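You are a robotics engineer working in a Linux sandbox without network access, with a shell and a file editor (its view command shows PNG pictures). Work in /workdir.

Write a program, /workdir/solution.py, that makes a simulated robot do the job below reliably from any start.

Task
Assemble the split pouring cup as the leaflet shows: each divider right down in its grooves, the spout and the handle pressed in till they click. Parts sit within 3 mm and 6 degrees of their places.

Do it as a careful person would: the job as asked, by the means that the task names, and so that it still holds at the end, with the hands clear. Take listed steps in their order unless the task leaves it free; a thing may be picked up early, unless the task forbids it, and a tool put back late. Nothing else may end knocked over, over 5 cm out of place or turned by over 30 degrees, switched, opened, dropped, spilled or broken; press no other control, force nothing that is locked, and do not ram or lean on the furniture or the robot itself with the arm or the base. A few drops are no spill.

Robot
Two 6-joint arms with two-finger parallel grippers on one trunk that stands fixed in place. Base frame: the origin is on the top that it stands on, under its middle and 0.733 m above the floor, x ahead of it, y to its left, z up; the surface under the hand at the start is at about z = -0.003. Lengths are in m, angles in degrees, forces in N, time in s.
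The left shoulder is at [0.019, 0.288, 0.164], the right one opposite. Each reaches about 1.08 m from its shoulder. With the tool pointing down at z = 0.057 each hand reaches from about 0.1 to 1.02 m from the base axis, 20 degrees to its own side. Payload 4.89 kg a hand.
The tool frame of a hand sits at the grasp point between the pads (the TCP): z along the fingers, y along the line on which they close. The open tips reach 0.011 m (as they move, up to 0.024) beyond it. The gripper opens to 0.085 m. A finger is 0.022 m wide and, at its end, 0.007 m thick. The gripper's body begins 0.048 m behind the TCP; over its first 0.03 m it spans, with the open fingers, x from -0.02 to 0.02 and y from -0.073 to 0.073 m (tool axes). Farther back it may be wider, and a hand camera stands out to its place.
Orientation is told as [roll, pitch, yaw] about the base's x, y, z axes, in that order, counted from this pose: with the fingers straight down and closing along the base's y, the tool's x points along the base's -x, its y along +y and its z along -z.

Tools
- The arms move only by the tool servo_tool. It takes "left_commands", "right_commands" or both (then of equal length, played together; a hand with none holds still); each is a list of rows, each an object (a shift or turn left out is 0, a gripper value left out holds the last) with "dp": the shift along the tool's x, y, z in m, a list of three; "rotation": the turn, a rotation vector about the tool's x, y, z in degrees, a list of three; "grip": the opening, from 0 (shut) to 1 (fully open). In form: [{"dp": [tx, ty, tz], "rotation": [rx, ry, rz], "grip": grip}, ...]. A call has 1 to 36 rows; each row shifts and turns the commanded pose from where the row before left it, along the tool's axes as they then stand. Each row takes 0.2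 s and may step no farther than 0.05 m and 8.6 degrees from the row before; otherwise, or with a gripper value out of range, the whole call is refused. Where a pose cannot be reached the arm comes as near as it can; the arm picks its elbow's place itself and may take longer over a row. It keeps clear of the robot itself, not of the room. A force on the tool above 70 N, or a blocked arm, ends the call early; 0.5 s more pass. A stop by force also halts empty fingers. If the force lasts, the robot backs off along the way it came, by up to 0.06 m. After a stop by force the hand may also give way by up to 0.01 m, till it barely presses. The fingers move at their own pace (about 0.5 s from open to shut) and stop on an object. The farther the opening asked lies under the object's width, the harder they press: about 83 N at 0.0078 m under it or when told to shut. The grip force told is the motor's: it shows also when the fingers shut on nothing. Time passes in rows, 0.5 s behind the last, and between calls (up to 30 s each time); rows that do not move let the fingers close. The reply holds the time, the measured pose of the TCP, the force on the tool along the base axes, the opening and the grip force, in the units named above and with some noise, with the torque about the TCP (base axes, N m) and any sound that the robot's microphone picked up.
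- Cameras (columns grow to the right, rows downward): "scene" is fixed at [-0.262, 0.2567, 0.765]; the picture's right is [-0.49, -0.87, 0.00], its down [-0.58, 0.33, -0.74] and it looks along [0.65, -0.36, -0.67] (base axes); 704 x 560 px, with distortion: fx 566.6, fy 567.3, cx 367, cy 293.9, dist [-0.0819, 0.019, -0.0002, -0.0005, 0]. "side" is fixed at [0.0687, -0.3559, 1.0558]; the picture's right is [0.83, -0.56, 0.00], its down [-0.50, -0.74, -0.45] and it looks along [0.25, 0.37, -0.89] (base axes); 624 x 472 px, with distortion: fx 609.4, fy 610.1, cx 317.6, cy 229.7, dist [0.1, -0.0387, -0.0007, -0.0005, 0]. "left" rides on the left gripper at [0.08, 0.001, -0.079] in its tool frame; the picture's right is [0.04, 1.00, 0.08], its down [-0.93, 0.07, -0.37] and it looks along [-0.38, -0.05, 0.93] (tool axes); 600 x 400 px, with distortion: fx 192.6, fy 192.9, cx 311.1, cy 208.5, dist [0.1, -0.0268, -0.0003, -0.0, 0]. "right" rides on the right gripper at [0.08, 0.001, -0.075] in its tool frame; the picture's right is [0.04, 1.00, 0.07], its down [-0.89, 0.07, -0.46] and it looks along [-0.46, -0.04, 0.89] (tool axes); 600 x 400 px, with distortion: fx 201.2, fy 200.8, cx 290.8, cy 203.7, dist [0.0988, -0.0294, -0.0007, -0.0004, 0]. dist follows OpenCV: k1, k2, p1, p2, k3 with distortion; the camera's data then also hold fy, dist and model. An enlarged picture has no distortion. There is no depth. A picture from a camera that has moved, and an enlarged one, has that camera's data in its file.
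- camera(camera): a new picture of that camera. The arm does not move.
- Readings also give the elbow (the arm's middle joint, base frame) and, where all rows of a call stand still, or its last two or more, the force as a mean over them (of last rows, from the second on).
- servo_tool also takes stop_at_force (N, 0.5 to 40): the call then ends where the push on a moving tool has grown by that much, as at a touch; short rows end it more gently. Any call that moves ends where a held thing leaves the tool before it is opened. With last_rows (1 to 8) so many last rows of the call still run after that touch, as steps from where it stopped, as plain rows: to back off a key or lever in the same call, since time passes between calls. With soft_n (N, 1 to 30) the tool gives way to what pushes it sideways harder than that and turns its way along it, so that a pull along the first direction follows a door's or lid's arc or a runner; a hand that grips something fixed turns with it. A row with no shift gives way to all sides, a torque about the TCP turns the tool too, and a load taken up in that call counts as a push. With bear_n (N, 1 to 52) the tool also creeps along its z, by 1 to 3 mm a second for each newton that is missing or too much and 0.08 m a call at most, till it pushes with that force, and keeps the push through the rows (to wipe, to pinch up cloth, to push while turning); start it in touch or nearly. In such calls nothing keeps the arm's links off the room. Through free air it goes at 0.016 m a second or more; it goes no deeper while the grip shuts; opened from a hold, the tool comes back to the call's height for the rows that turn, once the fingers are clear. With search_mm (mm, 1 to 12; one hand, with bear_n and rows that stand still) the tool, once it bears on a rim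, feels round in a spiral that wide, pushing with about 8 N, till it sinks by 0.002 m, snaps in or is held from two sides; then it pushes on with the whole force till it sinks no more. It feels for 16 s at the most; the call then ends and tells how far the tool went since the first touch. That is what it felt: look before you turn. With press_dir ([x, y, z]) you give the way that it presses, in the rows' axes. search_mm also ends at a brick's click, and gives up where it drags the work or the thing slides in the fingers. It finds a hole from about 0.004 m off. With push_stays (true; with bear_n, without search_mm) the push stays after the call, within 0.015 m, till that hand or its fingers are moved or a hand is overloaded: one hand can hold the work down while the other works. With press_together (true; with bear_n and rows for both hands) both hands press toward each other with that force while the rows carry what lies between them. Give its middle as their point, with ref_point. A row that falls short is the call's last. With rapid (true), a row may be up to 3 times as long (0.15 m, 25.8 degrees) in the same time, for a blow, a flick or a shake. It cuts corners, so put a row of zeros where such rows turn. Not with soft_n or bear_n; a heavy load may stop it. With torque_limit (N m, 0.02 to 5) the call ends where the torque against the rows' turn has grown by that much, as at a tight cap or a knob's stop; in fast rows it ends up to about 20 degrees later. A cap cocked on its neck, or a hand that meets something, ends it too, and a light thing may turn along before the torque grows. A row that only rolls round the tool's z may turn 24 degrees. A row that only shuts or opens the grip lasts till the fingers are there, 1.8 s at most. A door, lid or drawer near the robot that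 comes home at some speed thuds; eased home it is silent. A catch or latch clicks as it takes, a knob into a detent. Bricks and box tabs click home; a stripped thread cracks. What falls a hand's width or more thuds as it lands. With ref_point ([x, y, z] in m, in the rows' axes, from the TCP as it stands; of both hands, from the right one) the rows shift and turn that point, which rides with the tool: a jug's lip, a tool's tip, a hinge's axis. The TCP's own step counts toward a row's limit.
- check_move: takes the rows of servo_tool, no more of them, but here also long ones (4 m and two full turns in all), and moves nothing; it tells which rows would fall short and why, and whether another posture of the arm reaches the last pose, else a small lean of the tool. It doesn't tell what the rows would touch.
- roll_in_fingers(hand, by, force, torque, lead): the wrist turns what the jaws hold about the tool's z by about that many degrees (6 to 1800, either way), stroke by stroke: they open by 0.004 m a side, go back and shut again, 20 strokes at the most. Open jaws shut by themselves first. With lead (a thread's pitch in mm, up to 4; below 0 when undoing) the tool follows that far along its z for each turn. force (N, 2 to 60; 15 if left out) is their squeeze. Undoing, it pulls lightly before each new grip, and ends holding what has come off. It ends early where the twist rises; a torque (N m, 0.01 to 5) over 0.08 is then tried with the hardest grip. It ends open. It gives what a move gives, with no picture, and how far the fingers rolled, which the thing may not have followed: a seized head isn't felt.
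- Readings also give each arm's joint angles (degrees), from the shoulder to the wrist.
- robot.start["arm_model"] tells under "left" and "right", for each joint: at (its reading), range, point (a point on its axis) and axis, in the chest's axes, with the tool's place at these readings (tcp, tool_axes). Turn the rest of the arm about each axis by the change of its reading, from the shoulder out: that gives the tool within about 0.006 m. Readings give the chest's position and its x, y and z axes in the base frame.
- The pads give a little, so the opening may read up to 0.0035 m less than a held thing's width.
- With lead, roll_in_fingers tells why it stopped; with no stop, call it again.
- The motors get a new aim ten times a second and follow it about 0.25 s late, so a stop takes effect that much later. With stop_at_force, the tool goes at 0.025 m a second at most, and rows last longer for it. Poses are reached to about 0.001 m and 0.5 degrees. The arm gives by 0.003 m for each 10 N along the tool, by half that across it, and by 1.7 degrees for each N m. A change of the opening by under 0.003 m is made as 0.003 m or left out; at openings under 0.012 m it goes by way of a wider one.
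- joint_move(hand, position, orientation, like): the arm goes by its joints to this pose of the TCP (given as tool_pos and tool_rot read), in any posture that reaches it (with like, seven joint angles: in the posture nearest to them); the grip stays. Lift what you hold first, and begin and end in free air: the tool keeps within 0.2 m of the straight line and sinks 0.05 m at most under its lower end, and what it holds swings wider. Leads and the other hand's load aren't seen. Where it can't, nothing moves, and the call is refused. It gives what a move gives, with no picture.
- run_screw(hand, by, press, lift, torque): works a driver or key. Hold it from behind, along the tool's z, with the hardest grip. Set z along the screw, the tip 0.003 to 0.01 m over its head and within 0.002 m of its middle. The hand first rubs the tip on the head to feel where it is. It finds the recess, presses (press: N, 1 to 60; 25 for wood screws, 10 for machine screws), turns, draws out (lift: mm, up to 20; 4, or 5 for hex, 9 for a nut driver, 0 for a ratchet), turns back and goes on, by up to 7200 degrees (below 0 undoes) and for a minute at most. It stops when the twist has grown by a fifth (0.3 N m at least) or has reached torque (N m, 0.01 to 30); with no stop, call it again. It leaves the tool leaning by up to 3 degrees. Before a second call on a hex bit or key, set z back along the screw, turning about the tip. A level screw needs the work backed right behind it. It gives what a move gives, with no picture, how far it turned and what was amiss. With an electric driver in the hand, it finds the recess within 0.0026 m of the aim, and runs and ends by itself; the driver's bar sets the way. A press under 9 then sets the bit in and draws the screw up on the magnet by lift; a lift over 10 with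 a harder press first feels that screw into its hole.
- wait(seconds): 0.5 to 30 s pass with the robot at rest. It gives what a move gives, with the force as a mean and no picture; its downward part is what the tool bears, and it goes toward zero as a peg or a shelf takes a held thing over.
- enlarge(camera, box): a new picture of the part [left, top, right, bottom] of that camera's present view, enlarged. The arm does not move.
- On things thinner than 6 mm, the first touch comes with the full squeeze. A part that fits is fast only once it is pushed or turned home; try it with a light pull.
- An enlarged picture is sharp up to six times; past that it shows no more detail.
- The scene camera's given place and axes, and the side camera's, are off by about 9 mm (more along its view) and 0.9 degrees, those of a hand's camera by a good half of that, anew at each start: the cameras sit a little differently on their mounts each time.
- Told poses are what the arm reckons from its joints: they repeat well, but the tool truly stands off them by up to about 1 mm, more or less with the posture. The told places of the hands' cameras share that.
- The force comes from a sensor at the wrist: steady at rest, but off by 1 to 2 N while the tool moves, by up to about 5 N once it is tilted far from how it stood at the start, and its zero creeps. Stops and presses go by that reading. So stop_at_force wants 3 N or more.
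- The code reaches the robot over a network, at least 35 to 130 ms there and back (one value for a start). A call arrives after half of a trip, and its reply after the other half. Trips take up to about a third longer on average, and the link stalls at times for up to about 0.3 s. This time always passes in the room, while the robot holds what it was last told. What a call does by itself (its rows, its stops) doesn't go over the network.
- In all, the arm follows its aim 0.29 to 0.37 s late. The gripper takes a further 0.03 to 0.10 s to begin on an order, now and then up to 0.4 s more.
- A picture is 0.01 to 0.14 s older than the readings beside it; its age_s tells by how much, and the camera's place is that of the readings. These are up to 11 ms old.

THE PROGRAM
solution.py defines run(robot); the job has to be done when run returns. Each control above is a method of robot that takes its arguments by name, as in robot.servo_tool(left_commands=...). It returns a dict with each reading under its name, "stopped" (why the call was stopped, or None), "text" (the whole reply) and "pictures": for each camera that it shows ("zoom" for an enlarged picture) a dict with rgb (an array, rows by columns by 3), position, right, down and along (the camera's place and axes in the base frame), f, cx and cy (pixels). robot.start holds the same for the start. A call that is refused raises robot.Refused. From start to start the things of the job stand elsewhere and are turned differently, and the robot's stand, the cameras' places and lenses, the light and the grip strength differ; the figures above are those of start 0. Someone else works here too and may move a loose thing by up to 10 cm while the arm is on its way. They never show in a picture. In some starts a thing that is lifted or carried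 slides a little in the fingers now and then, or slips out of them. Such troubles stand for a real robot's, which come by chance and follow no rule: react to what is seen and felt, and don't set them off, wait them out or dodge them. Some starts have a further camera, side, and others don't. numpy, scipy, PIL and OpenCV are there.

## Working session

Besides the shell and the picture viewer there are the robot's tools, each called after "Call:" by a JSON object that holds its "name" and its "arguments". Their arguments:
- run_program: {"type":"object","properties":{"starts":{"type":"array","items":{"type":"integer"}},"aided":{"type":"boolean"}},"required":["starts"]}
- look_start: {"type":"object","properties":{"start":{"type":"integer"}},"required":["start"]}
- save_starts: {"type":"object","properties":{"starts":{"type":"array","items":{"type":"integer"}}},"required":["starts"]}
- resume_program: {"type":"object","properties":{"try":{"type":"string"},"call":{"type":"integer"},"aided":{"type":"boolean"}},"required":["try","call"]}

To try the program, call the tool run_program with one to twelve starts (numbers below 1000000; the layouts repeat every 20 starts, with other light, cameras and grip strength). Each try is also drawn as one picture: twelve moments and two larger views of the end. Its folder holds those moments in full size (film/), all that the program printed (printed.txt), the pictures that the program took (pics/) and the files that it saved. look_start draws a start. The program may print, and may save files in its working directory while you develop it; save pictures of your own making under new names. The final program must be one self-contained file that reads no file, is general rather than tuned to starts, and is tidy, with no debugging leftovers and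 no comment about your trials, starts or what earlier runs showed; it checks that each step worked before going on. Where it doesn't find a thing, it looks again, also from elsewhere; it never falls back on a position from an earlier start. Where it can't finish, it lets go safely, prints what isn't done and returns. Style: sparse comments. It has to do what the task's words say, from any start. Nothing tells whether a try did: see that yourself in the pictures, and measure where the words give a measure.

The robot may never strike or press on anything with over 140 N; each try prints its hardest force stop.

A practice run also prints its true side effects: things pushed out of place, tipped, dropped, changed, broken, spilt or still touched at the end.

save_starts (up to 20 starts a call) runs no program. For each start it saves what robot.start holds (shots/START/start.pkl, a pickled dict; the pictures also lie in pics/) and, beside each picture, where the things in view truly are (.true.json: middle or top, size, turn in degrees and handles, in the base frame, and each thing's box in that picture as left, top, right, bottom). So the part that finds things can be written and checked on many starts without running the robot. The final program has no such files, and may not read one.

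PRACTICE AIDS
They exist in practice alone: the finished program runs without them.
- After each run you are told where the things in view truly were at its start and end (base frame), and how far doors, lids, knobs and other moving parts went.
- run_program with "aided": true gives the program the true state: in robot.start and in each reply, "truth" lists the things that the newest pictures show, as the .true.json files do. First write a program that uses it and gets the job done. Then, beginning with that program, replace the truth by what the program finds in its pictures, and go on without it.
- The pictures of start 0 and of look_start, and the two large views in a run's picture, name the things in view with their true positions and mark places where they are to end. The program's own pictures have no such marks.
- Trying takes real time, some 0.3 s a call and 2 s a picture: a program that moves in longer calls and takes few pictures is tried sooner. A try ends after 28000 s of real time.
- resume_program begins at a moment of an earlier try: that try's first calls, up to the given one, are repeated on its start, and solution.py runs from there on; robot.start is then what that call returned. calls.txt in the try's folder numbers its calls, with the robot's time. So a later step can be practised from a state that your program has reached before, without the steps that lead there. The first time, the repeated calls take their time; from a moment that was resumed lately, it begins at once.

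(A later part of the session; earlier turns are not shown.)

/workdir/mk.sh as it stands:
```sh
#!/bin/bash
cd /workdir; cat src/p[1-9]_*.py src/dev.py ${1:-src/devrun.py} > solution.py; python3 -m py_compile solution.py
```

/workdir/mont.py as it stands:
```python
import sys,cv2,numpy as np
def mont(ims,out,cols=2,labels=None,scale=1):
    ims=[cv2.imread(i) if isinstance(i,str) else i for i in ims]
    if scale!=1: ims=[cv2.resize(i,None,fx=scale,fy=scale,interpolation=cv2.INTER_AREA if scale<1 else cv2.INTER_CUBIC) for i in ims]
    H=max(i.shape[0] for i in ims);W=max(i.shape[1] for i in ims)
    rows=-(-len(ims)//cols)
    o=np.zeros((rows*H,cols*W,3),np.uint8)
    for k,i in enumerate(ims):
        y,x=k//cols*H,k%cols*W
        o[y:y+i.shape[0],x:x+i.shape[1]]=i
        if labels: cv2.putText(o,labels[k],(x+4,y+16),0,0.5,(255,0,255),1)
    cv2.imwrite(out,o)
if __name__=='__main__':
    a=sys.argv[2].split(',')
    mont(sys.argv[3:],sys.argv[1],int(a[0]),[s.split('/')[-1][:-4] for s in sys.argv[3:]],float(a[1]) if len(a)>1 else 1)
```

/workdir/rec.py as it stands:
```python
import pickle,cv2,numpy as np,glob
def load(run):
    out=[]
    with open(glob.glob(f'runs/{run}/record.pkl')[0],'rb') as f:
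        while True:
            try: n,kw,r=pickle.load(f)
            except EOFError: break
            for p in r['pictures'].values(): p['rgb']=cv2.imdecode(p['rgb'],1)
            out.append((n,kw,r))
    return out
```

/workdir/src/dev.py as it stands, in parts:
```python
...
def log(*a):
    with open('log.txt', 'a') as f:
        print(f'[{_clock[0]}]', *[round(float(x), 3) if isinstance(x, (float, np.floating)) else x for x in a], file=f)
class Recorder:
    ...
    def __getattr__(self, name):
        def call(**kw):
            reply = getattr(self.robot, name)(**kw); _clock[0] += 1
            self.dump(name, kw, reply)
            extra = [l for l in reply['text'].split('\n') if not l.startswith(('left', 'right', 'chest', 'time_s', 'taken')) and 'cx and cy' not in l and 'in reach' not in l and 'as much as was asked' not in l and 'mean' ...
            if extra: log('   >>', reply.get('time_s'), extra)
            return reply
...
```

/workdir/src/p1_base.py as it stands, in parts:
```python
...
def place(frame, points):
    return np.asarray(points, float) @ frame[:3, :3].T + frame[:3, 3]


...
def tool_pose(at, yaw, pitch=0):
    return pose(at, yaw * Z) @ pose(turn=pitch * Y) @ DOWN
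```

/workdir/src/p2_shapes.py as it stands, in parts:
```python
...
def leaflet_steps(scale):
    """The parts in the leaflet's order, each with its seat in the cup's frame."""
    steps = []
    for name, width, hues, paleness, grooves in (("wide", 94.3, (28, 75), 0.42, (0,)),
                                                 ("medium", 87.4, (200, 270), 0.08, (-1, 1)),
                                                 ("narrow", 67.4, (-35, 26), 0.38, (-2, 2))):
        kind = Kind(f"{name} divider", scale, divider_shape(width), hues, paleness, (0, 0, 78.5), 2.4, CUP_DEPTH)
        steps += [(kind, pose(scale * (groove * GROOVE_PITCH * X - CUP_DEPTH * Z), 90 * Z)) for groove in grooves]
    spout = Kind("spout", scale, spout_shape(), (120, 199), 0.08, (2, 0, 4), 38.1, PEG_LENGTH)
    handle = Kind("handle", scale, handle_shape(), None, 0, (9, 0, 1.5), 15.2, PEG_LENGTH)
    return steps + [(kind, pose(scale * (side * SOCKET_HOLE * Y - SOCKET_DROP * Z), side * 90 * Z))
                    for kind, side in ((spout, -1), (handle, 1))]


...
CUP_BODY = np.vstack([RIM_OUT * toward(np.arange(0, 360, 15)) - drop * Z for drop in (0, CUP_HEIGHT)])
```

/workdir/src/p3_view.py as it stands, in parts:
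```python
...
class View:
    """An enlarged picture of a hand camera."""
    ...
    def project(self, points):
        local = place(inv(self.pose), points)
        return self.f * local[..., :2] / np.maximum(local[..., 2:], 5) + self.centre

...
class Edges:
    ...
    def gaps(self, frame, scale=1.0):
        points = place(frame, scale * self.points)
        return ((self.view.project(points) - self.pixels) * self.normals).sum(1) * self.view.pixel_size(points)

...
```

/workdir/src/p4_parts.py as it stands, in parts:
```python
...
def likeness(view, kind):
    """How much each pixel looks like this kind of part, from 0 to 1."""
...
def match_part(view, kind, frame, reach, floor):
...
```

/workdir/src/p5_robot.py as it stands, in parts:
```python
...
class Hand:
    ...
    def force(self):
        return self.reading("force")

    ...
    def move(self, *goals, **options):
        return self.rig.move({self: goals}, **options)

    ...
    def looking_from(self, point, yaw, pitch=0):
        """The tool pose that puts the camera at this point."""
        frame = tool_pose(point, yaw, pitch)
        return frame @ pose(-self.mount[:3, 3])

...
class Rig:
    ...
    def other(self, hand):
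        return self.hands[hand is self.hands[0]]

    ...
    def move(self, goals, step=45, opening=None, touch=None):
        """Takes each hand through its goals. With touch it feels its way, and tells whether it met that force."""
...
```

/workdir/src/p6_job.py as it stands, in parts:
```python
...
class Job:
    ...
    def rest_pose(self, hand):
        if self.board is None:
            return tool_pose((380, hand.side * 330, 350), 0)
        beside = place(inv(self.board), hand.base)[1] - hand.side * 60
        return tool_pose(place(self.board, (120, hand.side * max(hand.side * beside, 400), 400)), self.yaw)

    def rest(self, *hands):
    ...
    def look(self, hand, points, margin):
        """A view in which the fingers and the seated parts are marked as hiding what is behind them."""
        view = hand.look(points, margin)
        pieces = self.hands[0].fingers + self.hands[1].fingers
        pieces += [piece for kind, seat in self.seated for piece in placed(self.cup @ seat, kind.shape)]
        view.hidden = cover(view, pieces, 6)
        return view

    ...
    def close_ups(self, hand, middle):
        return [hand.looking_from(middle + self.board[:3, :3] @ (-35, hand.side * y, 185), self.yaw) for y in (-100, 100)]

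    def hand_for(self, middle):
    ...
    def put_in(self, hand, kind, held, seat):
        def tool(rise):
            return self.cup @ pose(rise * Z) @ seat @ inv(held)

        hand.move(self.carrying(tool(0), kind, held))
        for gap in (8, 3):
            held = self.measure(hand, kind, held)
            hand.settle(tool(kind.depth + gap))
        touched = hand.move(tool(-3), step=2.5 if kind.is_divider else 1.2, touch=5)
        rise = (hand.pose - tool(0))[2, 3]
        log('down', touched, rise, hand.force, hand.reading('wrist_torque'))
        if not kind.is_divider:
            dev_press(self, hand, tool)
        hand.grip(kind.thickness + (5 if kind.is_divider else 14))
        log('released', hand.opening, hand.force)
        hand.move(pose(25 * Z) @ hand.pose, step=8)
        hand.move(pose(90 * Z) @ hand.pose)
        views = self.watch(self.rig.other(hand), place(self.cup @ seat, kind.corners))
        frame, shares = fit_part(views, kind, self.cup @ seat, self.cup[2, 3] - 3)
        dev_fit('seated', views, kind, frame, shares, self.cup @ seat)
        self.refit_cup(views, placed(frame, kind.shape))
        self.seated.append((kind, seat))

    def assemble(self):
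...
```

Call:
{"name": "run_program", "arguments": {"starts": [9,35]}}

```text
start 9: the program ran to its end; ended at 391 s after 252 calls; force stops 0; side effects: the hand isn't clear of split spout; picture: runs/009_start9/film.png
truly, at the start (base frame, m): wide divider middle [0.436, -0.218, 0.058], turned -79.0 degrees; medium divider middle [0.365, 0.164, 0.058], turned -79.0 degrees; medium divider middle [0.449, -0.284, 0.058], turned -79.0 degrees; narrow divider middle [0.424, -0.153, 0.058], turned -79.0 degrees; narrow divider middle [0.352, 0.229, 0.058], turned -79.0 degrees; cup spout middle [0.328, -0.207, 0.046], turned -119.0 degrees; cup handle middle [0.24, 0.187, 0.05], turned -154.0 degrees; split cup leaflet middle [0.629, 0.028, 0.127], turned -80.0 degrees; split pouring cup middle [0.394, 0.007, 0.047], turned -169.0 degrees; split cup work board middle [0.366, 0.001, 0.033], turned -79.0 degrees
truly, at the end (base frame, m): wide divider middle [0.395, 0.006, 0.058], turned 13.0 degrees; medium divider middle [0.38, 0.003, 0.058], turned -167.0 degrees; medium divider middle [0.41, 0.01, 0.058], turned 13.0 degrees; narrow divider middle [0.425, 0.013, 0.058], turned 13.0 degrees; narrow divider middle [0.364, -0.001, 0.058], turned -167.0 degrees; cup spout middle [0.41, -0.062, 0.081], turned -167.0 degrees; cup handle middle [0.24, 0.187, 0.05], turned -154.0 degrees; split pouring cup middle [0.395, 0.007, 0.047], turned -167.0 degrees; split cup work board middle [0.366, 0.001, 0.033], turned -79.0 degrees; split cup leaflet middle [0.629, 0.028, 0.127], turned -80.0 degrees
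trouble an arm fell short of its aim

start 35: the program ran to its end; ended at 164 s after 103 calls; force stops 0; side effects: none; picture: runs/009_start35/film.png
truly, at the start (base frame, m): wide divider middle [0.25, -0.151, 0.056], turned -104.0 degrees; medium divider middle [0.343, 0.235, 0.056], turned -104.0 degrees; medium divider middle [0.235, -0.216, 0.056], turned -104.0 degrees; narrow divider middle [0.266, -0.085, 0.056], turned -104.0 degrees; narrow divider middle [0.359, 0.301, 0.056], turned -104.0 degrees; cup spout middle [0.154, -0.095, 0.044], turned -144.0 degrees; cup handle middle [0.237, 0.308, 0.048], turned -179.0 degrees; split cup leaflet middle [0.53, 0.022, 0.123], turned -104.0 degrees; split pouring cup middle [0.305, 0.076, 0.045], turned 166.0 degrees
truly, at the end (base frame, m): wide divider middle [0.305, 0.076, 0.056], turned 167.0 degrees; medium divider middle [0.29, 0.079, 0.056], turned 167.0 degrees; medium divider middle [0.235, -0.216, 0.056], turned -104.0 degrees; narrow divider middle [0.266, -0.085, 0.056], turned -104.0 degrees; narrow divider middle [0.359, 0.301, 0.056], turned -104.0 degrees; cup spout middle [0.154, -0.095, 0.044], turned -144.0 degrees; cup handle middle [0.237, 0.308, 0.048], turned -179.0 degrees; split pouring cup middle [0.305, 0.076, 0.045], turned 167.0 degrees; split cup work board middle [0.277, 0.083, 0.03], turned -104.0 degrees; split cup leaflet middle [0.53, 0.022, 0.123], turned -104.0 degrees
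trouble an arm fell short of its aim
```

```bash
cd /workdir && cut -c1-260 runs/009_start9/log.txt; echo; tail -25 runs/009_start35/log.txt | cut -c1-300
```

```text
[29] cup [394.06   6.6   84.79] 10.368 1.001 0.969 [-0.07 -0.06  0.15]
[38] lump wide divider 1858 [   2.79 -230.12   47.74]
[38] overhang [70.0, 70.0]
[43] find wide divider right [0.99 0.74] d [   0.7 -228.9   49.7] r [ -0.3  -1.3 179.9]
[45] pre wide divider right 0.7891566265060241 d [   0.7 -228.9   49.7] r [ -0.3  -1.3 179.9]
[47] gripped 2.3 [-0.6  1.6  0.8]
[49] lifted 2.3 [ 0.2  0.  -0.5]
[54] held wide divider left [0.81 0.97] d [ 0.2 -0.2 -0.6] r [ 0.9 -0.1 -0.1]
[54] cup moved [-0.3  -0.12 -0.86] 0.095 [0.99 0.98]
[62] held wide divider left [0.97 0.92] d [-0.2  0.2 -0.6] r [-0.1  0.4  0. ]
[62] cup moved [0.24 0.29 0.64] -0.07 [0.97 0.96]
[64] down True 0.014 [ 0.1 -0.5  1.2] [0.08 0.   0.02]
[65] released 7.9 [ 0.  -0.3  0.8]
[71] seated wide divider left [0.97 0.9 ] d [-0.2 -0.5  0.4] r [ 0.4 -0.1  0.1]
[71] cup moved [-0.35  0.15  0.03] -0.03 [0.97 0.99]
[71] lump medium divider 3300 [  0.84 161.59  44.88]
[71] overhang [70.0, 70.0]
[76] find medium divider left [0.61 1.  ] d [ -1.3 160.2  50.4] r [  0.1  -1.5 179.9]
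[78] pre medium divider left 0.8923076923076924 d [ -1.3 160.2  50.4] r [  0.1  -1.5 179.9]
[80] gripped 2.3 [0.  0.1 0.6]
[82] lifted 2.3 [ 0.2 -0.1 -0.1]
[87] held medium divider right [0.93 1.  ] d [-0.8 -0.7  0.3] r [0.7 0.3 0.2]
[87] cup moved [ 0.19 -0.32  0.9 ] 0.076 [0.98 0.95]
[95] held medium divider right [0.98 0.97] d [ 0.7 -0.2 -0.8] r [ 0.2 -0.1 -0.1]
[95] cup moved [ 0.23  0.26 -0.48] 0.031 [0.94 0.99]
[98] down True 0.684 [ 0.1 -0.6  0.6] [0.07 0.02 0.02]
[99] released 7.9 [-1.2 -0.9  0.8]
[105] seated medium divider right [0.89 0.84] d [-1.8  0.6  0.4] r [2.4 0.6 2.1]
[105] cup moved [ 0.73 -0.64 -0.04] 0.56 [0.97 0.96]
[105] lump medium divider 2189 [   3.36 -300.58   43.51]
[105] overhang [inf, 70.0]
[110] find medium divider right [0.99 0.71] d [   1.1 -295.4   49.5] r [ -0.2  -1.  179.8]
[112] pre medium divider right 0.7228915662650602 d [   1.1 -295.4   49.5] r [ -0.2  -1.  179.8]
[114] gripped 2.3 [-0.4 -0.3  0.8]
[116] lifted 2.3 [ 0.  -0.5 -0.6]
[121] held medium divider left [0.95 0.99] d [ 0.1 -1.5 -0.5] r [ 0.4 -0.2  0.3]
[121] cup moved [-0.47 -0.08 -1.28] -0.109 [0.98 0.96]
[129] held medium divider left [0.98 0.93] d [-0.1 -0.1 -0.5] r [ 0.1 -0.1 -0.1]
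[129] cup moved [-0.02  0.28  0.52] -0.277 [0.88 0.97]
[131] down False 0.179 [-0.9 -0.4  2.8] [-0.02  0.01  0.02]
[132] released 7.6 [ 2.4 -0.2  2.1]
[138] seated medium divider left [0.76 0.2 ] d [ 3.1 -5.4 -2.7] r [-3.4 -4.6  1.4]
[138] cup moved [-1.29  0.53  0.36] 0.489 [0.95 0.96]
[138] lump narrow divider 2373 [  0.32 227.59  52.41]
[138] overhang [70.0, 70.0]
[143] find narrow divider left [0.74 0.94] d [ -1.5 226.1  50. ] r [ 1.   0.5 -0.2]
[145] pre narrow divider left 0.7777777777777778 d [ -1.5 226.1  50. ] r [ 1.   0.5 -0.2]
[147] gripped 2.3 [-1.1  1.4  0.7]
[149] lifted 2.3 [-0.4 -0.8 -0.6]
[154] held narrow divider right [0.9  0.92] d [0.7 0.4 0.8] r [-0.7 -0.6  0.4]
[154] cup moved [ 0.35 -0.25  0.69] 0.163 [0.98 0.99]
[162] held narrow divider right [1.   0.84] d [-0.2 -0.2 -0.4] r [-0.3  0.2 -0.1]
[162] cup moved [-0.05 -0.2  -0.32] -0.015 [0.97 0.97]
[167] down True 1.057 [ 0.  -0.1  1.3] [ 0.02 -0.02  0.  ]
[168] released 7.6 [-2.1 -0.4  1.3]
[174] seated narrow divider right [0.86 0.9 ] d [1.4 1.8 0.3] r [ 0.  -0.1  0.3]
[174] cup moved [ 1.31 -0.16 -0.23] 0.785 [0.96 0.97]
[174] lump narrow divider 1118 [   1.82 -163.17   51.17]
[174] overhang [70.0, 70.0]
[179] find narrow divider right [0.94 0.75] d [   0.4 -162.7   49.3] r [ 1.3  0.  -0.2]
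[181] pre narrow divider right 0.8083333333333333 d [   0.4 -162.7   49.3] r [ 1.3  0.  -0.2]
[183] gripped 2.3 [-0.3  2.   0.9]
[185] lifted 2.3 [ 0.  -0.7  0.1]
[190] held narrow divider left [1.   0.99] d [ 0.2  0.  -0.6] r [-1.1  0.1 -0.1]
[190] cup moved [-0.18 -0.12 -0.73] -0.173 [0.98 0.95]
[196] held narrow divider left [1.   0.98] d [ 0.1  0.3 -0.1] r [0.2 0.1 0.1]
[196] cup moved [0.2  0.23 0.61] -0.397 [0.76 0.98]
[201] down False 0.078 [ 0.1 -0.9  3.2] [0.11 0.07 0.03]
[202] released 7.6 [ 2.4 -0.4  1.9]
[208] seated narrow divider left [0.92 0.  ] d [10.1  2.2  7.2] r [2.5 2.1 1.3]
[208] cup moved [-1.59  0.79  0.06] 0.759 [0.94 0.99]
[208] lump spout 1940 [-106.91 -196.35   36.63]
[208] overhang [70.0, 70.0]
[213] find spout right [0.84 0.62] d [-103.6 -198.7   38.1] r [  0.7   2.1 -41.1]
[215] pre spout right 0.7894736842105263 d [-103.6 -198.7   38.1] r [  0.7   2.1 -41.1]
[217] gripped 38.0 [ 2.2 -1.4  3.4]
[219] lifted 38.0 [ 0.1 -0.6 -0.3]
[224] held spout left [0.72 0.98] d [ 0.6 -1.1 -1.4] r [-1.3 -2.4 -3. ]
[224] cup moved [ 0.44 -0.01 -0.16] 0.148 [0.94 0.99]
[230] held spout left [1.   0.81] d [-0.4  0.5  1. ] r [ 3.1 -0.3  3.4]
[230] cup moved [-0.12 -0.18 -0.18] -0.275 [0.88 0.94]
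[232]    >> 364.3 ['heard: snap']
[232] down True 0.659 [-0.3 -0.9  1.1] [ 0.15 -0.15  0.03]
[233]   push 0.559 [-0.6 -1.1  3.4] [ 0.16 -0.16  0.03]
[234]   push 0.559 [-1.  -1.6  6. ] [ 0.14 -0.1   0.03]
[235]   push 0.459 [ 0.5 -1.4  7.8] [ 0.14 -0.18  0.03]
[236]   push 0.459 [-1.7 -2.8 10.8] [ 0.17 -0.11  0.04]
[237]   push 0.459 [-0.6 -2.7 12.8] [ 0.18 -0.2   0.05]
[238]   push 0.359 [-1.2 -3.2 15.2] [ 0.17 -0.21  0.07]
[239]   push 0.359 [-1.9 -4.  17.7] [ 0.21 -0.22  0.08]
[240]   push 0.359 [-2.1 -4.3 20.2] [ 0.18 -0.19  0.12]
[241]   push 0.259 [-3.1 -4.9 23.2] [ 0.21 -0.25  0.14]
[242]   push 0.259 [-3.9 -5.3 25.4] [ 0.2  -0.25  0.18]
[243]   push 0.259 [-3.3 -5.1 25.2] [ 0.21 -0.22  0.18]
[244]   push 0.159 [-2.1 -5.3 27.4] [ 0.21 -0.3   0.2 ]
[245]   push 0.159 [-2.  -5.4 30.2] [ 0.2  -0.28  0.19]
[246]   push 0.159 [-2.7 -5.9 32.7] [ 0.22 -0.29  0.2 ]
[247]   push 0.159 [-3.1 -6.1 35.2] [ 0.2  -0.23  0.22]
[248]   push 0.059 [-4.1 -6.8 37.8] [ 0.22 -0.24  0.24]
[250]   eased -0.041 [-3.8 -6.7 37.5]
[251] released 52.5 [ 0.1 -0.9  0.5]

[49] lifted 2.5 [-0.2  0.3 -0.4]
[54] held wide divider right [0.92 0.97] d [-0.2 -0.1 -0. ] r [-0.9  0.4 -0. ]
[54] cup moved [0.49 0.3  0.67] -0.053 [0.99 1.  ]
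[59] held wide divider right [0.99 0.84] d [-0.   0.2  0.1] r [ 0.1 -0.3  0. ]
[59] cup moved [-0.34  0.15 -0.47] -0.036 [0.98 0.96]
[63] down True 0.326 [-0.1  0.   0.9] [ 0.01  0.02 -0.01]
[64] released 8.1 [0.1 0.1 0.1]
[70] seated wide divider right [0.94 0.91] d [ 0.6 -0.   0.4] r [-0.2  0.4 -0.1]
[70] cup moved [ 0.06 -0.54  0.16] 0.154 [0.96 0.99]
[70] lump medium divider 3173 [  2.13 166.06  40.43]
[70] overhang [70.0, 70.0]
[75] find medium divider left [0.69 1.  ] d [  0.7 163.8  49.9] r [1.5 0.  0.1]
[77] pre medium divider left 0.9767441860465116 d [  0.7 163.8  49.9] r [1.5 0.  0.1]
[79] gripped 2.5 [0.6 2.4 0. ]
[81] lifted 2.5 [ 0.   0.2 -0.5]
[86] held medium divider right [0.98 0.98] d [ 0.1 -0.2  0.7] r [-1.3  0.1 -0. ]
[86] cup moved [0.09 0.35 0.59] -0.071 [0.99 1.  ]
[91] held medium divider right [0.98 0.93] d [0.1 0.3 0.4] r [-0.1 -0.1 -0. ]
[91] cup moved [ 0.19 -0.52 -0.07] -0.039 [0.99 1.  ]
[94] down True 0.302 [0.  0.  0.6] [-0.01  0.03 -0.02]
[95] released 7.6 [-1.7 -0.1  0.6]
[101] seated medium divider right [0.92 0.82] d [ 0.2  0.6 -0.1] r [-0.1  0.3  0.7]
[101] cup moved [ 0.29 -0.2  -0.39] 0.758 [0.97 0.99]
[101] lump medium divider 2074 [   1.3  -305.82   45.72]
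[101] overhang [70.0, inf]
```

```bash
cd /workdir && python3 - <<'E'
from rec import load
R=load('009_start35')
for n,k,r in R[-2:]:
    print(n,{a:len(b) if isinstance(b,list) else b for a,b in k.items()}); print(r['text'][:900])
R=load('009_start9')
n,k,r=R[232]; print(r['text'][:1200]); print([a for a in r])
E
```

```text
servo_tool {'right_commands': 19}
time_s: 161.3
left_tool_pos: [0.2893, 0.0801, 0.229]
left_tool_rot: [-0.1, 0.1, -103.5]
left_force: [-0.3, -0.3, -0.3]
left_wrist_torque: [0.04, 0.01, -0.03]
left_gripper_width: 0.0081
left_grasp_force: 0.1
left_joint angles: [36.9, -12.0, 0.0, 118.1, 105.9, 90.0, -66.5]
left_elbow: [-0.0151, 0.4678, 0.58]
right_tool_pos: [0.3091, -0.417, 0.4059]
right_tool_rot: [-0.2, 0.3, -13.5]
right_force: [0.3, 0.2, 0.1]
right_wrist_torque: [-0.04, 0.05, 0.0]
right_gripper_width: 0.0851
right_grasp_force: 0.1
right_joint angles: [-31.5, -36.6, 0.0, 105.2, 68.4, 90.3, -18.0]
right_elbow: [-0.1519, -0.282, 0.505]
right joints allow a turn about the tool's z of: [190.0, -150.0]
chest position: [-0.0003, -0.0001, 0.1642]
chest axes: [[1.0, 0.0, 0.0], [0.0, 1.0, 0.0], [0.0, 0.0, 1.0]]
servo_tool {'left_commands': 12}
time_s: 164.3
left_tool_pos: [0.2593, -0.2948, 0.1656]
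left_tool_rot: [0.3, 0.0, -20.7]
left_force: [0.0, 0.6, 0.0]
left_wrist_torque: [-0.08, 0.03, -0.02]
left_gripper_width: 0.0851
left_grasp_force: 0.1
left_joint angles: [64.1, 36.3, 0.0, 68.3, 104.4, 90.2, 43.4]
left_elbow: [0.164, 0.1909, 0.5068]
left hand out of reach, approached as far as the arm can: row 11 (row 11: the arm would meet the other arm; short by 0.034 m and 7.0 degrees)
right_tool_pos: [0.3092, -0.4169, 0.4059]
right_tool_rot: [-0.2, 0.3, -13.5]
right_force: [0.3, 0.2, 0.0]
right_wrist_torque: [-0.04, 0.05, 0.0]
right_gripper_width: 0.0851
right_grasp_force: 0.1
right_joint angles: [-31.5, -36.6, 0.0, 105.2, 68.4, 90.3, -18.0]
right_elbow: [-0.1519, -0.282, 0.505]
left joints allow a turn about the tool's z of: [20.0, 0.0]
chest position: [-0.0003, -0.0001, 0.1642]
chest axes: [[1.0, -0.0001, 0.0], [0.0001, 1.0, 0.0]
time_s: 364.3
left_tool_pos: [0.4002, 0.0832, 0.2741]
left_tool_rot: [-0.1, -25.1, -84.6]
left_force: [-2.1, -0.7, 1.1]
left_wrist_torque: [0.17, -0.29, 0.13]
left_gripper_width: 0.0851
left_grasp_force: 0.0
left_joint angles: [16.0, -12.9, 0.0, 117.9, 114.6, 66.6, -66.6]
left_elbow: [-0.033, 0.439, 0.578]
right_tool_pos: [0.407, -0.0514, 0.1119]
right_tool_rot: [1.5, -0.3, 101.9]
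right_force: [-0.3, -0.9, 1.1]
right_wrist_torque: [0.15, -0.15, 0.03]
right_gripper_width: 0.038
right_grasp_force: 89.5
right_joint angles: [31.0, 9.9, 0.0, 115.4, 123.9, 89.3, -70.9]
right_elbow: [0.119, -0.3762, 0.5831]
right joints allow a turn about the tool's z of: [240.0, -100.0]
chest position: [-0.0, -0.0001, 0.1637]
chest axes: [[1.0, 0.0, 0.0], [0.0, 1.0, 0.0], [0.0, 0.0, 1.0]]
heard: snap
stopped in row 21 (right hand): the force on the tool changed by as much as was asked; the commanded pose now lies on the row's line, as far along as the tool got
['stopped', 'text', 'time_s', 'left_tool_pos', 'left_tool_rot', 'left_force', 'left_wrist_torque', 'left_gripper_width', 'left_grasp_force', 'left_joint angles', 'left_elbow', 'right_tool_pos', 'right_tool_rot', 'right_force', 'right_wrist_torque', 'right_gripper_width', 'right_grasp_force', 'right_joint angles', 'right_elbow', "right joints allow a turn about the tool's z of", 'chest position', 'chest axes', 'heard', 'stopped in row 21 (right hand)', 'pictures']
```

View /workdir/runs/009_start9/film.png

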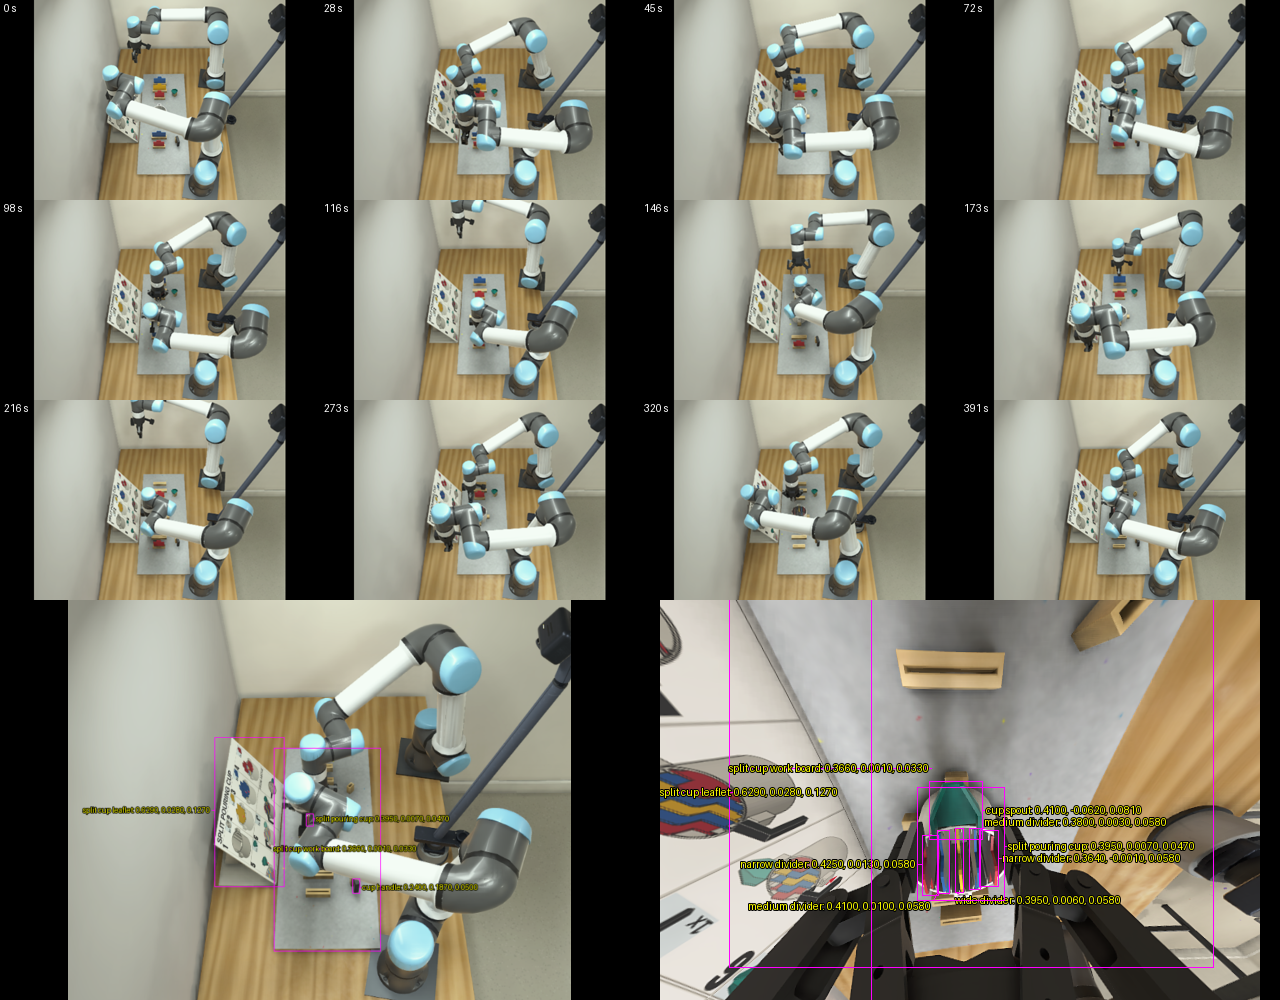

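```bash
cd /workdir && python3 - <<'E'
p='/workdir/src/p6_job.py'; s=open(p).read()
s=s.replace("""        return tool_pose(place(self.board, (120, hand.side * max(hand.side * beside, 400), 400)), self.yaw)
""","""        at = place(self.board, (120, hand.side * max(hand.side * beside, 400), 480))
        return tool_pose(at, self.yaw - hand.side * 70)
""")
s=s.replace("""        return [hand.looking_from(middle + self.board[:3, :3] @ (-35, hand.side * y, 185), self.yaw) for y in (-100, 100)]
""","""        outward = np.sign(place(inv(self.board), middle)[1])
        return [hand.looking_from(middle + self.board[:3, :3] @ (-35, outward * y, 190), self.yaw) for y in (-110, 70)]
""")
s=s.replace("""        touched = hand.move(tool(-3), step""","""        touched = hand.move(tool(-3 if kind.is_divider else 6), step""")
s=s.replace("(5 if kind.is_divider else 14)","(3.2 if kind.is_divider else 14)")
open(p,'w').write(s)
p='/workdir/src/p2_shapes.py'; s=open(p).read()
s=s.replace("(0, 0, 78.5)","(0, 0, 79.8)")
open(p,'w').write(s)
E
cat > ex6.py <<'E'
def dev_press(job, hand, tool):
    out=[]
    for i in range(26):
        try: hand.move(tool(5-i*0.8))
        except Trouble as t: log(t); break
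        out.append(f'{(hand.pose - tool(0))[2, 3]:.1f}:{hand.force[2]:.0f}')
        if hand.force[2] > 15 or 'heard' in hand.rig.readings: break
    log('  push', ' '.join(out))
    job.rig.other(hand).look(place(job.cup, CUP_BODY), 30)
    hand.move(hand.pose)
    log('  eased', (hand.pose - tool(0))[2, 3], hand.force)
def run(robot):
    job=Job(Recorder(robot))
    try: job.assemble()
    except Trouble as t: print('trouble',t)
E
sed -i 's/hand.force\[2\] > 15/hand.force[2] > 50/; s/try: hand.move(tool(5-i\*0.8))/try: hand.move(tool(5-i), touch=40)/' ex6.py; ./mk.sh ex6.py
```

```text
(no output)
```

Call:
{"name": "run_program", "arguments": {"starts": [35,3,57,0]}}

```text
start 35: the program ran to its end; ended at 166 s after 107 calls; force stops 0; side effects: none; picture: runs/010_start35/film.png
truly, at the start (base frame, m): wide divider middle [0.25, -0.151, 0.056], turned -104.0 degrees; medium divider middle [0.343, 0.235, 0.056], turned -104.0 degrees; medium divider middle [0.235, -0.216, 0.056], turned -104.0 degrees; narrow divider middle [0.266, -0.085, 0.056], turned -104.0 degrees; narrow divider middle [0.359, 0.301, 0.056], turned -104.0 degrees; cup spout middle [0.154, -0.095, 0.044], turned -144.0 degrees; cup handle middle [0.237, 0.308, 0.048], turned -179.0 degrees; split cup leaflet middle [0.53, 0.022, 0.123], turned -104.0 degrees; split pouring cup middle [0.305, 0.076, 0.045], turned 166.0 degrees
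truly, at the end (base frame, m): wide divider middle [0.305, 0.075, 0.056], turned 168.0 degrees; medium divider middle [0.29, 0.078, 0.056], turned 168.0 degrees; medium divider middle [0.235, -0.216, 0.056], turned -104.0 degrees; narrow divider middle [0.266, -0.085, 0.056], turned -104.0 degrees; narrow divider middle [0.359, 0.301, 0.056], turned -104.0 degrees; cup spout middle [0.154, -0.095, 0.044], turned -144.0 degrees; cup handle middle [0.237, 0.308, 0.048], turned -179.0 degrees; split pouring cup middle [0.305, 0.076, 0.045], turned 168.0 degrees; split cup work board middle [0.277, 0.083, 0.03], turned -104.0 degrees; split cup leaflet middle [0.53, 0.022, 0.123], turned -104.0 degrees
trouble an arm fell short of its aim

start 3: the program ran to its end; ended at 108 s after 83 calls; force stops 0; side effects: none; picture: runs/010_start3/film.png
truly, at the start (base frame, m): wide divider middle [0.367, -0.258, 0.06], turned -94.0 degrees; medium divider middle [0.394, 0.12, 0.06], turned -94.0 degrees; medium divider middle [0.362, -0.323, 0.06], turned -94.0 degrees; narrow divider middle [0.371, -0.193, 0.06], turned -94.0 degrees; narrow divider middle [0.399, 0.185, 0.06], turned -94.0 degrees; cup spout middle [0.261, -0.212, 0.049], turned 46.0 degrees; cup handle middle [0.282, 0.173, 0.053], turned -169.0 degrees; split cup leaflet middle [0.614, -0.052, 0.131], turned -94.0 degrees; split pouring cup middle [0.383, -0.035, 0.05], turned 176.0 degrees; split cup work board middle [0.355, -0.033, 0.036], turned -94.0 degrees
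truly, at the end (base frame, m): wide divider middle [0.367, -0.258, 0.06], turned -94.0 degrees; medium divider middle [0.394, 0.12, 0.06], turned -94.0 degrees; medium divider middle [0.362, -0.323, 0.06], turned -94.0 degrees; narrow divider middle [0.371, -0.193, 0.06], turned -94.0 degrees; narrow divider middle [0.399, 0.185, 0.06], turned -94.0 degrees; cup spout middle [0.261, -0.212, 0.049], turned 46.0 degrees; cup handle middle [0.282, 0.173, 0.053], turned -169.0 degrees; split pouring cup middle [0.383, -0.035, 0.05], turned 176.0 degrees; split cup work board middle [0.355, -0.033, 0.036], turned -94.0 degrees; split cup leaflet middle [0.614, -0.052, 0.131], turned -94.0 degrees
trouble no wide divider was found

start 57: the program ran to its end; ended at 227 s after 148 calls; force stops 0; side effects: none; picture: runs/010_start57/film.png
truly, at the start (base frame, m): wide divider middle [0.355, -0.181, 0.064], turned -99.0 degrees; medium divider middle [0.416, 0.22, 0.064], turned -99.0 degrees; medium divider middle [0.345, -0.25, 0.064], turned -99.0 degrees; narrow divider middle [0.366, -0.113, 0.064], turned -99.0 degrees; narrow divider middle [0.426, 0.288, 0.064], turned -99.0 degrees; cup spout middle [0.253, -0.133, 0.051], turned -139.0 degrees; cup handle middle [0.301, 0.285, 0.055], turned -174.0 degrees; split cup leaflet middle [0.63, 0.004, 0.129], turned -99.0 degrees; split pouring cup middle [0.391, 0.055, 0.052], turned 171.0 degrees; split cup work board middle [0.362, 0.059, 0.037], turned -99.0 degrees
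truly, at the end (base frame, m): wide divider middle [0.391, 0.055, 0.064], turned -7.0 degrees; medium divider middle [0.374, 0.057, 0.064], turned 173.0 degrees; medium divider middle [0.407, 0.054, 0.064], turned -7.0 degrees; narrow divider middle [0.366, -0.113, 0.064], turned -99.0 degrees; narrow divider middle [0.347, 0.3, 0.028], turned 155.0 degrees; cup spout middle [0.253, -0.133, 0.051], turned -139.0 degrees; cup handle middle [0.301, 0.285, 0.055], turned -174.0 degrees; split pouring cup middle [0.39, 0.055, 0.052], turned 173.0 degrees; split cup work board middle [0.362, 0.059, 0.037], turned -99.0 degrees; split cup leaflet middle [0.63, 0.004, 0.129], turned -99.0 degrees
trouble stopped in row 9 (left hand): the held thing left the tool; the commanded pose is now the measured one

start 0: the program ran to its end; ended at 392 s after 256 calls; force stops 0; side effects: none; picture: runs/010_start0/film.png
truly, at the start (base frame, m): wide divider middle [0.382, -0.267, 0.06], turned -75.0 degrees; medium divider middle [0.285, 0.105, 0.06], turned -75.0 degrees; medium divider middle [0.399, -0.331, 0.06], turned -75.0 degrees; narrow divider middle [0.365, -0.204, 0.06], turned -75.0 degrees; narrow divider middle [0.268, 0.169, 0.06], turned -75.0 degrees; cup spout middle [0.274, -0.264, 0.048], turned -115.0 degrees; cup handle middle [0.16, 0.119, 0.052], turned -150.0 degrees; split cup leaflet middle [0.549, 0.01, 0.129], turned -75.0 degrees; split pouring cup middle [0.325, -0.048, 0.049], turned -165.0 degrees
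truly, at the end (base frame, m): wide divider middle [0.324, -0.048, 0.06], turned 16.0 degrees; medium divider middle [0.34, -0.045, 0.06], turned 16.0 degrees; medium divider middle [0.309, -0.053, 0.06], turned 16.0 degrees; narrow divider middle [0.295, -0.057, 0.06], turned 16.0 degrees; narrow divider middle [0.354, -0.04, 0.06], turned 16.0 degrees; cup spout middle [0.343, -0.116, 0.082], turned -167.0 degrees; cup handle middle [0.16, 0.119, 0.052], turned -150.0 degrees; split pouring cup middle [0.325, -0.049, 0.049], turned -164.0 degrees; split cup work board middle [0.297, -0.056, 0.035], turned -75.0 degrees; split cup leaflet middle [0.549, 0.01, 0.129], turned -75.0 degrees
trouble an arm fell short of its aim
```

```bash
cd /workdir && sed -i "s/not l.startswith(('left', 'right', 'chest', 'time_s', 'taken'))/not l.startswith(('left_', 'right_', 'left j', 'right j', 'chest', 'time_s', 'taken'))/" src/dev.py; cat > last.py <<'E'
import sys; from rec import load
R=load(sys.argv[1]); i=int(sys.argv[2]) if len(sys.argv)>2 else -1
n,k,r=R[i]; print(n,{a:len(b) if isinstance(b,list) else b for a,b in k.items()}); print(' | '.join(l for l in r['text'].split('\n') if not any(w in l for w in('chest','torque','allow','grasp_f'))))
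E
python3 last.py 010_start35; cat runs/010_start3/log.txt | cut -c1-200; tail -8 runs/010_start57/log.txt; python3 last.py 010_start57; tail -18 runs/010_start0/log.txt; python3 last.py 010_start0
```

```text
servo_tool {'left_commands': 5}
time_s: 166.3 | left_tool_pos: [0.2646, -0.2897, 0.1667] | left_tool_rot: [0.1, 0.2, -13.3] | left_force: [0.1, 0.2, -0.1] | left_gripper_width: 0.0851 | left_joint angles: [63.4, 35.8, 0.0, 69.0, 104.6, 90.0, 50.2] | left_elbow: [0.165, 0.195, 0.509] | left hand out of reach, approached as far as the arm can: row 4 (row 4: the arm would meet the other arm; short by 0.01 m and 0.0 degrees) | right_tool_pos: [0.3114, -0.4165, 0.4857] | right_tool_rot: [0.1, 0.2, 56.5] | right_force: [0.3, 0.4, -0.1] | right_gripper_width: 0.0851 | right_joint angles: [-31.2, -31.5, 0.0, 90.5, 58.9, 90.2, -87.7] | right_elbow: [-0.1271, -0.299, 0.5261]
[29] cup [382.6  -35.59  86.3 ] -4.293 0.976 0.979 [-0.17 -0.14 -0.25]
[38] lump wide divider 2425 [   0.92 -221.12   42.  ]
[38] overhang [70.0, 70.0]
[43] find wide divider right [0.25 0.43] d [  -0.5 -224.8   43.2] r [ -13.3   34.8 -171.8]
[43] lump wide divider 253 [-112.32  196.19   32.46]
[43] overhang [70.0, 70.0]
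[48] find wide divider left [0. 0.] d [-79.7 203.1 -33.6] r [ 0.6 -3.8 15.2]
[48] lump wide divider 201 [-60.69   1.45  16.32]
[48] overhang [70.0, 70.0]
[52] find wide divider left [0. 0.] d [-39.2  27.3 -26.5] r [ 0.7 -1.4 49.8]
[52] lump wide divider 166 [61.78  0.02 18.35]
[52] overhang [70.0, 70.0]
[56] find wide divider left [0.12 0.08] d [64.3 14.9  3.4] r [ -5.9 -15.2  90.7]
[65] lump wide divider 2337 [   0.27 -221.39   43.05]
[65] overhang [70.0, 70.0]
[70] find wide divider right [0.27 0.6 ] d [   1.2 -225.8   37. ] r [  -4.9   29.3 -176.7]
[70] lump wide divider 231 [-59.9    2.06  17.95]
[70] overhang [70.0, 70.0]
[75] find wide divider left [0. 0.] d [-43.8  18.3 -29.4] r [ 1.  -1.9 51. ]
[75] lump wide divider 204 [61.39  2.08 19.59]
[75] overhang [70.0, 70.0]
[79] find wide divider left [0.05 0.7 ] d [ 56.9  10.4 -13.9] r [14.4  0.8 91.8]
[79] lump wide divider 187 [-112.5  194.2   31.2]
[79] overhang [70.0, 70.0]
[83] find wide divider left [0.21 0.  ] d [-118.7  200.6    1.6] r [ -0.8   1.9 101.5]
[136] cup moved [-1.1   0.79 -0.3 ] 0.913 [0.95 0.98]
[136] lump narrow divider 2978 [  0.65 236.84  52.45]
[136] overhang [70.0, inf]
[141] find narrow divider left [0.99 0.98] d [  0.9 236.1  50.3] r [1.8 0.  0. ]
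[143] pre narrow divider left 0.847457627118644 d [  0.9 236.1  50.3] r [1.8 0.  0. ]
[145] gripped 2.3 [0.5 2.1 0.1]
[147] lifted 2.3 [ 0.5  0.3 -0.9]
[148]    >> 227.3 ['heard: thud', 'stopped in row 9 (left hand): the held thing left the tool; the commanded pose is now the measured one']
servo_tool {'left_commands': 12}
time_s: 227.3 | left_tool_pos: [0.3744, 0.1073, 0.236] | left_tool_rot: [-1.0, 0.3, -77.6] | left_force: [0.3, 0.2, 0.3] | left_gripper_width: 0.0 | left_joint angles: [27.0, -6.9, 0.0, 112.6, 104.7, 89.6, -50.6] | left_elbow: [0.011, 0.437, 0.586] | right_tool_pos: [0.4424, -0.4154, 0.4929] | right_tool_rot: [0.1, 0.1, 61.5] | right_force: [0.4, 0.6, 0.0] | right_gripper_width: 0.0057 | right_joint angles: [-19.8, -13.6, 0.0, 79.9, 66.1, 90.1, -81.3] | right_elbow: [-0.032, -0.3791, 0.577] | heard: thud | stopped in row 9 (left hand): the held thing left the tool; the commanded pose is now the measured one
[206] overhang [70.0, inf]
[211] find spout left [0.66 0.96] d [-101.5 -196.3   37.9] r [  4.7   1.1 -39.9]
[213] pre spout left 0.7142857142857143 d [-101.5 -196.3   37.9] r [  4.7   1.1 -39.9]
[215] gripped 37.6 [2.  2.9 0.8]
[217] lifted 37.6 [ 1.  -0.8  0.3]
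[222] held spout right [0.68 1.  ] d [ 0.1 -1.2  0.5] r [-4.8 -4.   0.7]
[222] cup moved [ 0.57 -0.96  0.32] 0.177 [0.89 0.83]
[230] held spout right [0.98 0.91] d [0.2 0.1 0.1] r [-0.6  0.   1.1]
[230] cup moved [ 0.09  0.09 -0.13] 0.087 [0.87 0.79]
[232] down False 6.417 [ 0.  -1.6  2. ] [0.08 0.07 0.04]
[243]    >> 372.2 ['heard: snap']
[243]   push 5.6:3 4.2:3 3.7:4 2.5:3 2.5:3 2.2:6 2.1:8 1.3:10 1.1:12 1.0:12 0.3:15
[245]   eased 0.417 [-0.7 -2.1  4.4]
[246] released 52.1 [ 0.9 -0.6  0.9]
[252] seated spout right [0.83 0.84] d [-0.5  0.1  0. ] r [ 1.2 -1.  -1.6]
[252] cup moved [ 0.29 -0.43  0.19] 0.497 [0.91 0.96]
[252] lump handle 753 [-118.14  211.77   39.29]
[252] overhang [182.57847791330124, 70.0]
servo_tool {'right_commands': 5}
time_s: 391.7 | left_tool_pos: [0.3271, 0.4271, 0.4918] | left_tool_rot: [0.1, -0.3, -55.9] | left_force: [0.7, -0.9, 0.7] | left_gripper_width: 0.0521 | left_joint angles: [-31.9, -29.3, 0.0, 88.8, 59.7, 89.7, -87.8] | left_elbow: [-0.1129, 0.3041, 0.5351] | right_tool_pos: [0.1954, 0.154, 0.1646] | right_tool_rot: [-0.4, 0.0, 14.5] | right_force: [0.4, 0.1, -0.8] | right_gripper_width: 0.0853 | right_joint angles: [63.7, 16.4, 0.0, 98.4, 114.5, 90.3, 49.2] | right_elbow: [0.1068, -0.3089, 0.572] | right hand out of reach, approached as far as the arm can: row 3 (row 3: the arm would meet the other arm; short by 0.007 m and 0.0 degrees)
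```

```bash
cd /workdir && cat > off.py <<'E'
"""offline helpers: rebuild the views of a recorded fit"""
import pickle,os,types,glob,sys
for f in sorted(glob.glob('src/p[1-9]_*.py')): exec(open(f).read())
from mont import mont
np.set_printoptions(precision=2, suppress=True, linewidth=200, legacy='1.25')
def log(*a): pass
class Run:
    def __init__(s,run):
        s.name=run; s.__dict__.update(pickle.load(open(f'runs/{run}/cal.pkl','rb')))
        s.hands={k:types.SimpleNamespace(**v) for k,v in s.hands.items()}
        s.R=[]
        with open(f'runs/{run}/record.pkl','rb') as f:
            while True:
                try: s.R.append(pickle.load(f))
                except EOFError: break
        s.fits=pickle.load(open(f'runs/{run}/fits.pkl','rb')) if os.path.exists(f'runs/{run}/fits.pkl') else []
        s.kinds={k.name:k for k,_ in leaflet_steps(s.scale)}
    def view(s,i):
        n,k,r=s.R[i]; p=dict(r['pictures']['zoom']); p['rgb']=cv2.imdecode(p['rgb'],1)
        return View(p,s.hands[k['camera']])
    def views(s,fit):
        V=[s.view(i) for i in fit['calls']]
        for v,h in zip(V,fit['hidden']): v.hidden=np.unpackbits(h)[:v.grey.size].reshape(v.grey.shape).astype(np.float32)
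        return V
def bgr(v): return np.ascontiguousarray(v.rgb[...,::-1].clip(0,255).astype(np.uint8))
def overlay(v,k,f,reach=1,crop=None,floor=-1e9):
    im=bgr(v); im[v.hidden>0]=im[v.hidden>0]//4*3+np.array([40,0,40],np.uint8)
    for p in k.shape:
        cv2.polylines(im,[cv2.convexHull((v.project(place(f,p))*8).astype(np.int32))],True,(255,255,255),1,cv2.LINE_AA,3)
    m=match_part(v,k,f,reach,floor)
    for p,g in zip(m.pixels,m.gaps(f)): cv2.circle(im,tuple((p*8).astype(int)),8,(0,255,0) if abs(g)<0.6 else (0,0,255),-1,cv2.LINE_AA,3)
    if crop:
        c=v.project(place(f,k.middle)); im=cv2.getRectSubPix(im,(crop,crop),tuple(map(float,np.clip(c,0,v.size-1))))
    return im
def grey3(a): return cv2.cvtColor((np.clip(a,0,1)*255).astype(np.uint8),cv2.COLOR_GRAY2BGR)
E
cat > show.py <<'E'
"""show.py run call [run call ...]: the fit whose last view is that call"""
from off import *
ims=[]; a=[x for x in sys.argv[1:] if x[0]!='-']
for run,call in zip(a[::2],a[1::2]):
    d=Run(run); f=[f for f in d.fits if f['calls'][-1]<=int(call)][-1]; k=d.kinds[f['name']]
    for v in d.views(f):
        ims.append(overlay(v,k,f['frame']))
        if '-l' in sys.argv: ims.append(grey3(likeness(v,k)))
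n=len(f['calls'])*(2 if '-l' in sys.argv else 1)
mont(ims,'v/a.png',n,scale=min(1,2.6/n))
E
python3 show.py -l 010_start3 43 009_start9 208 009_start9 138 010_start0 222
```

```text
(no output)
```

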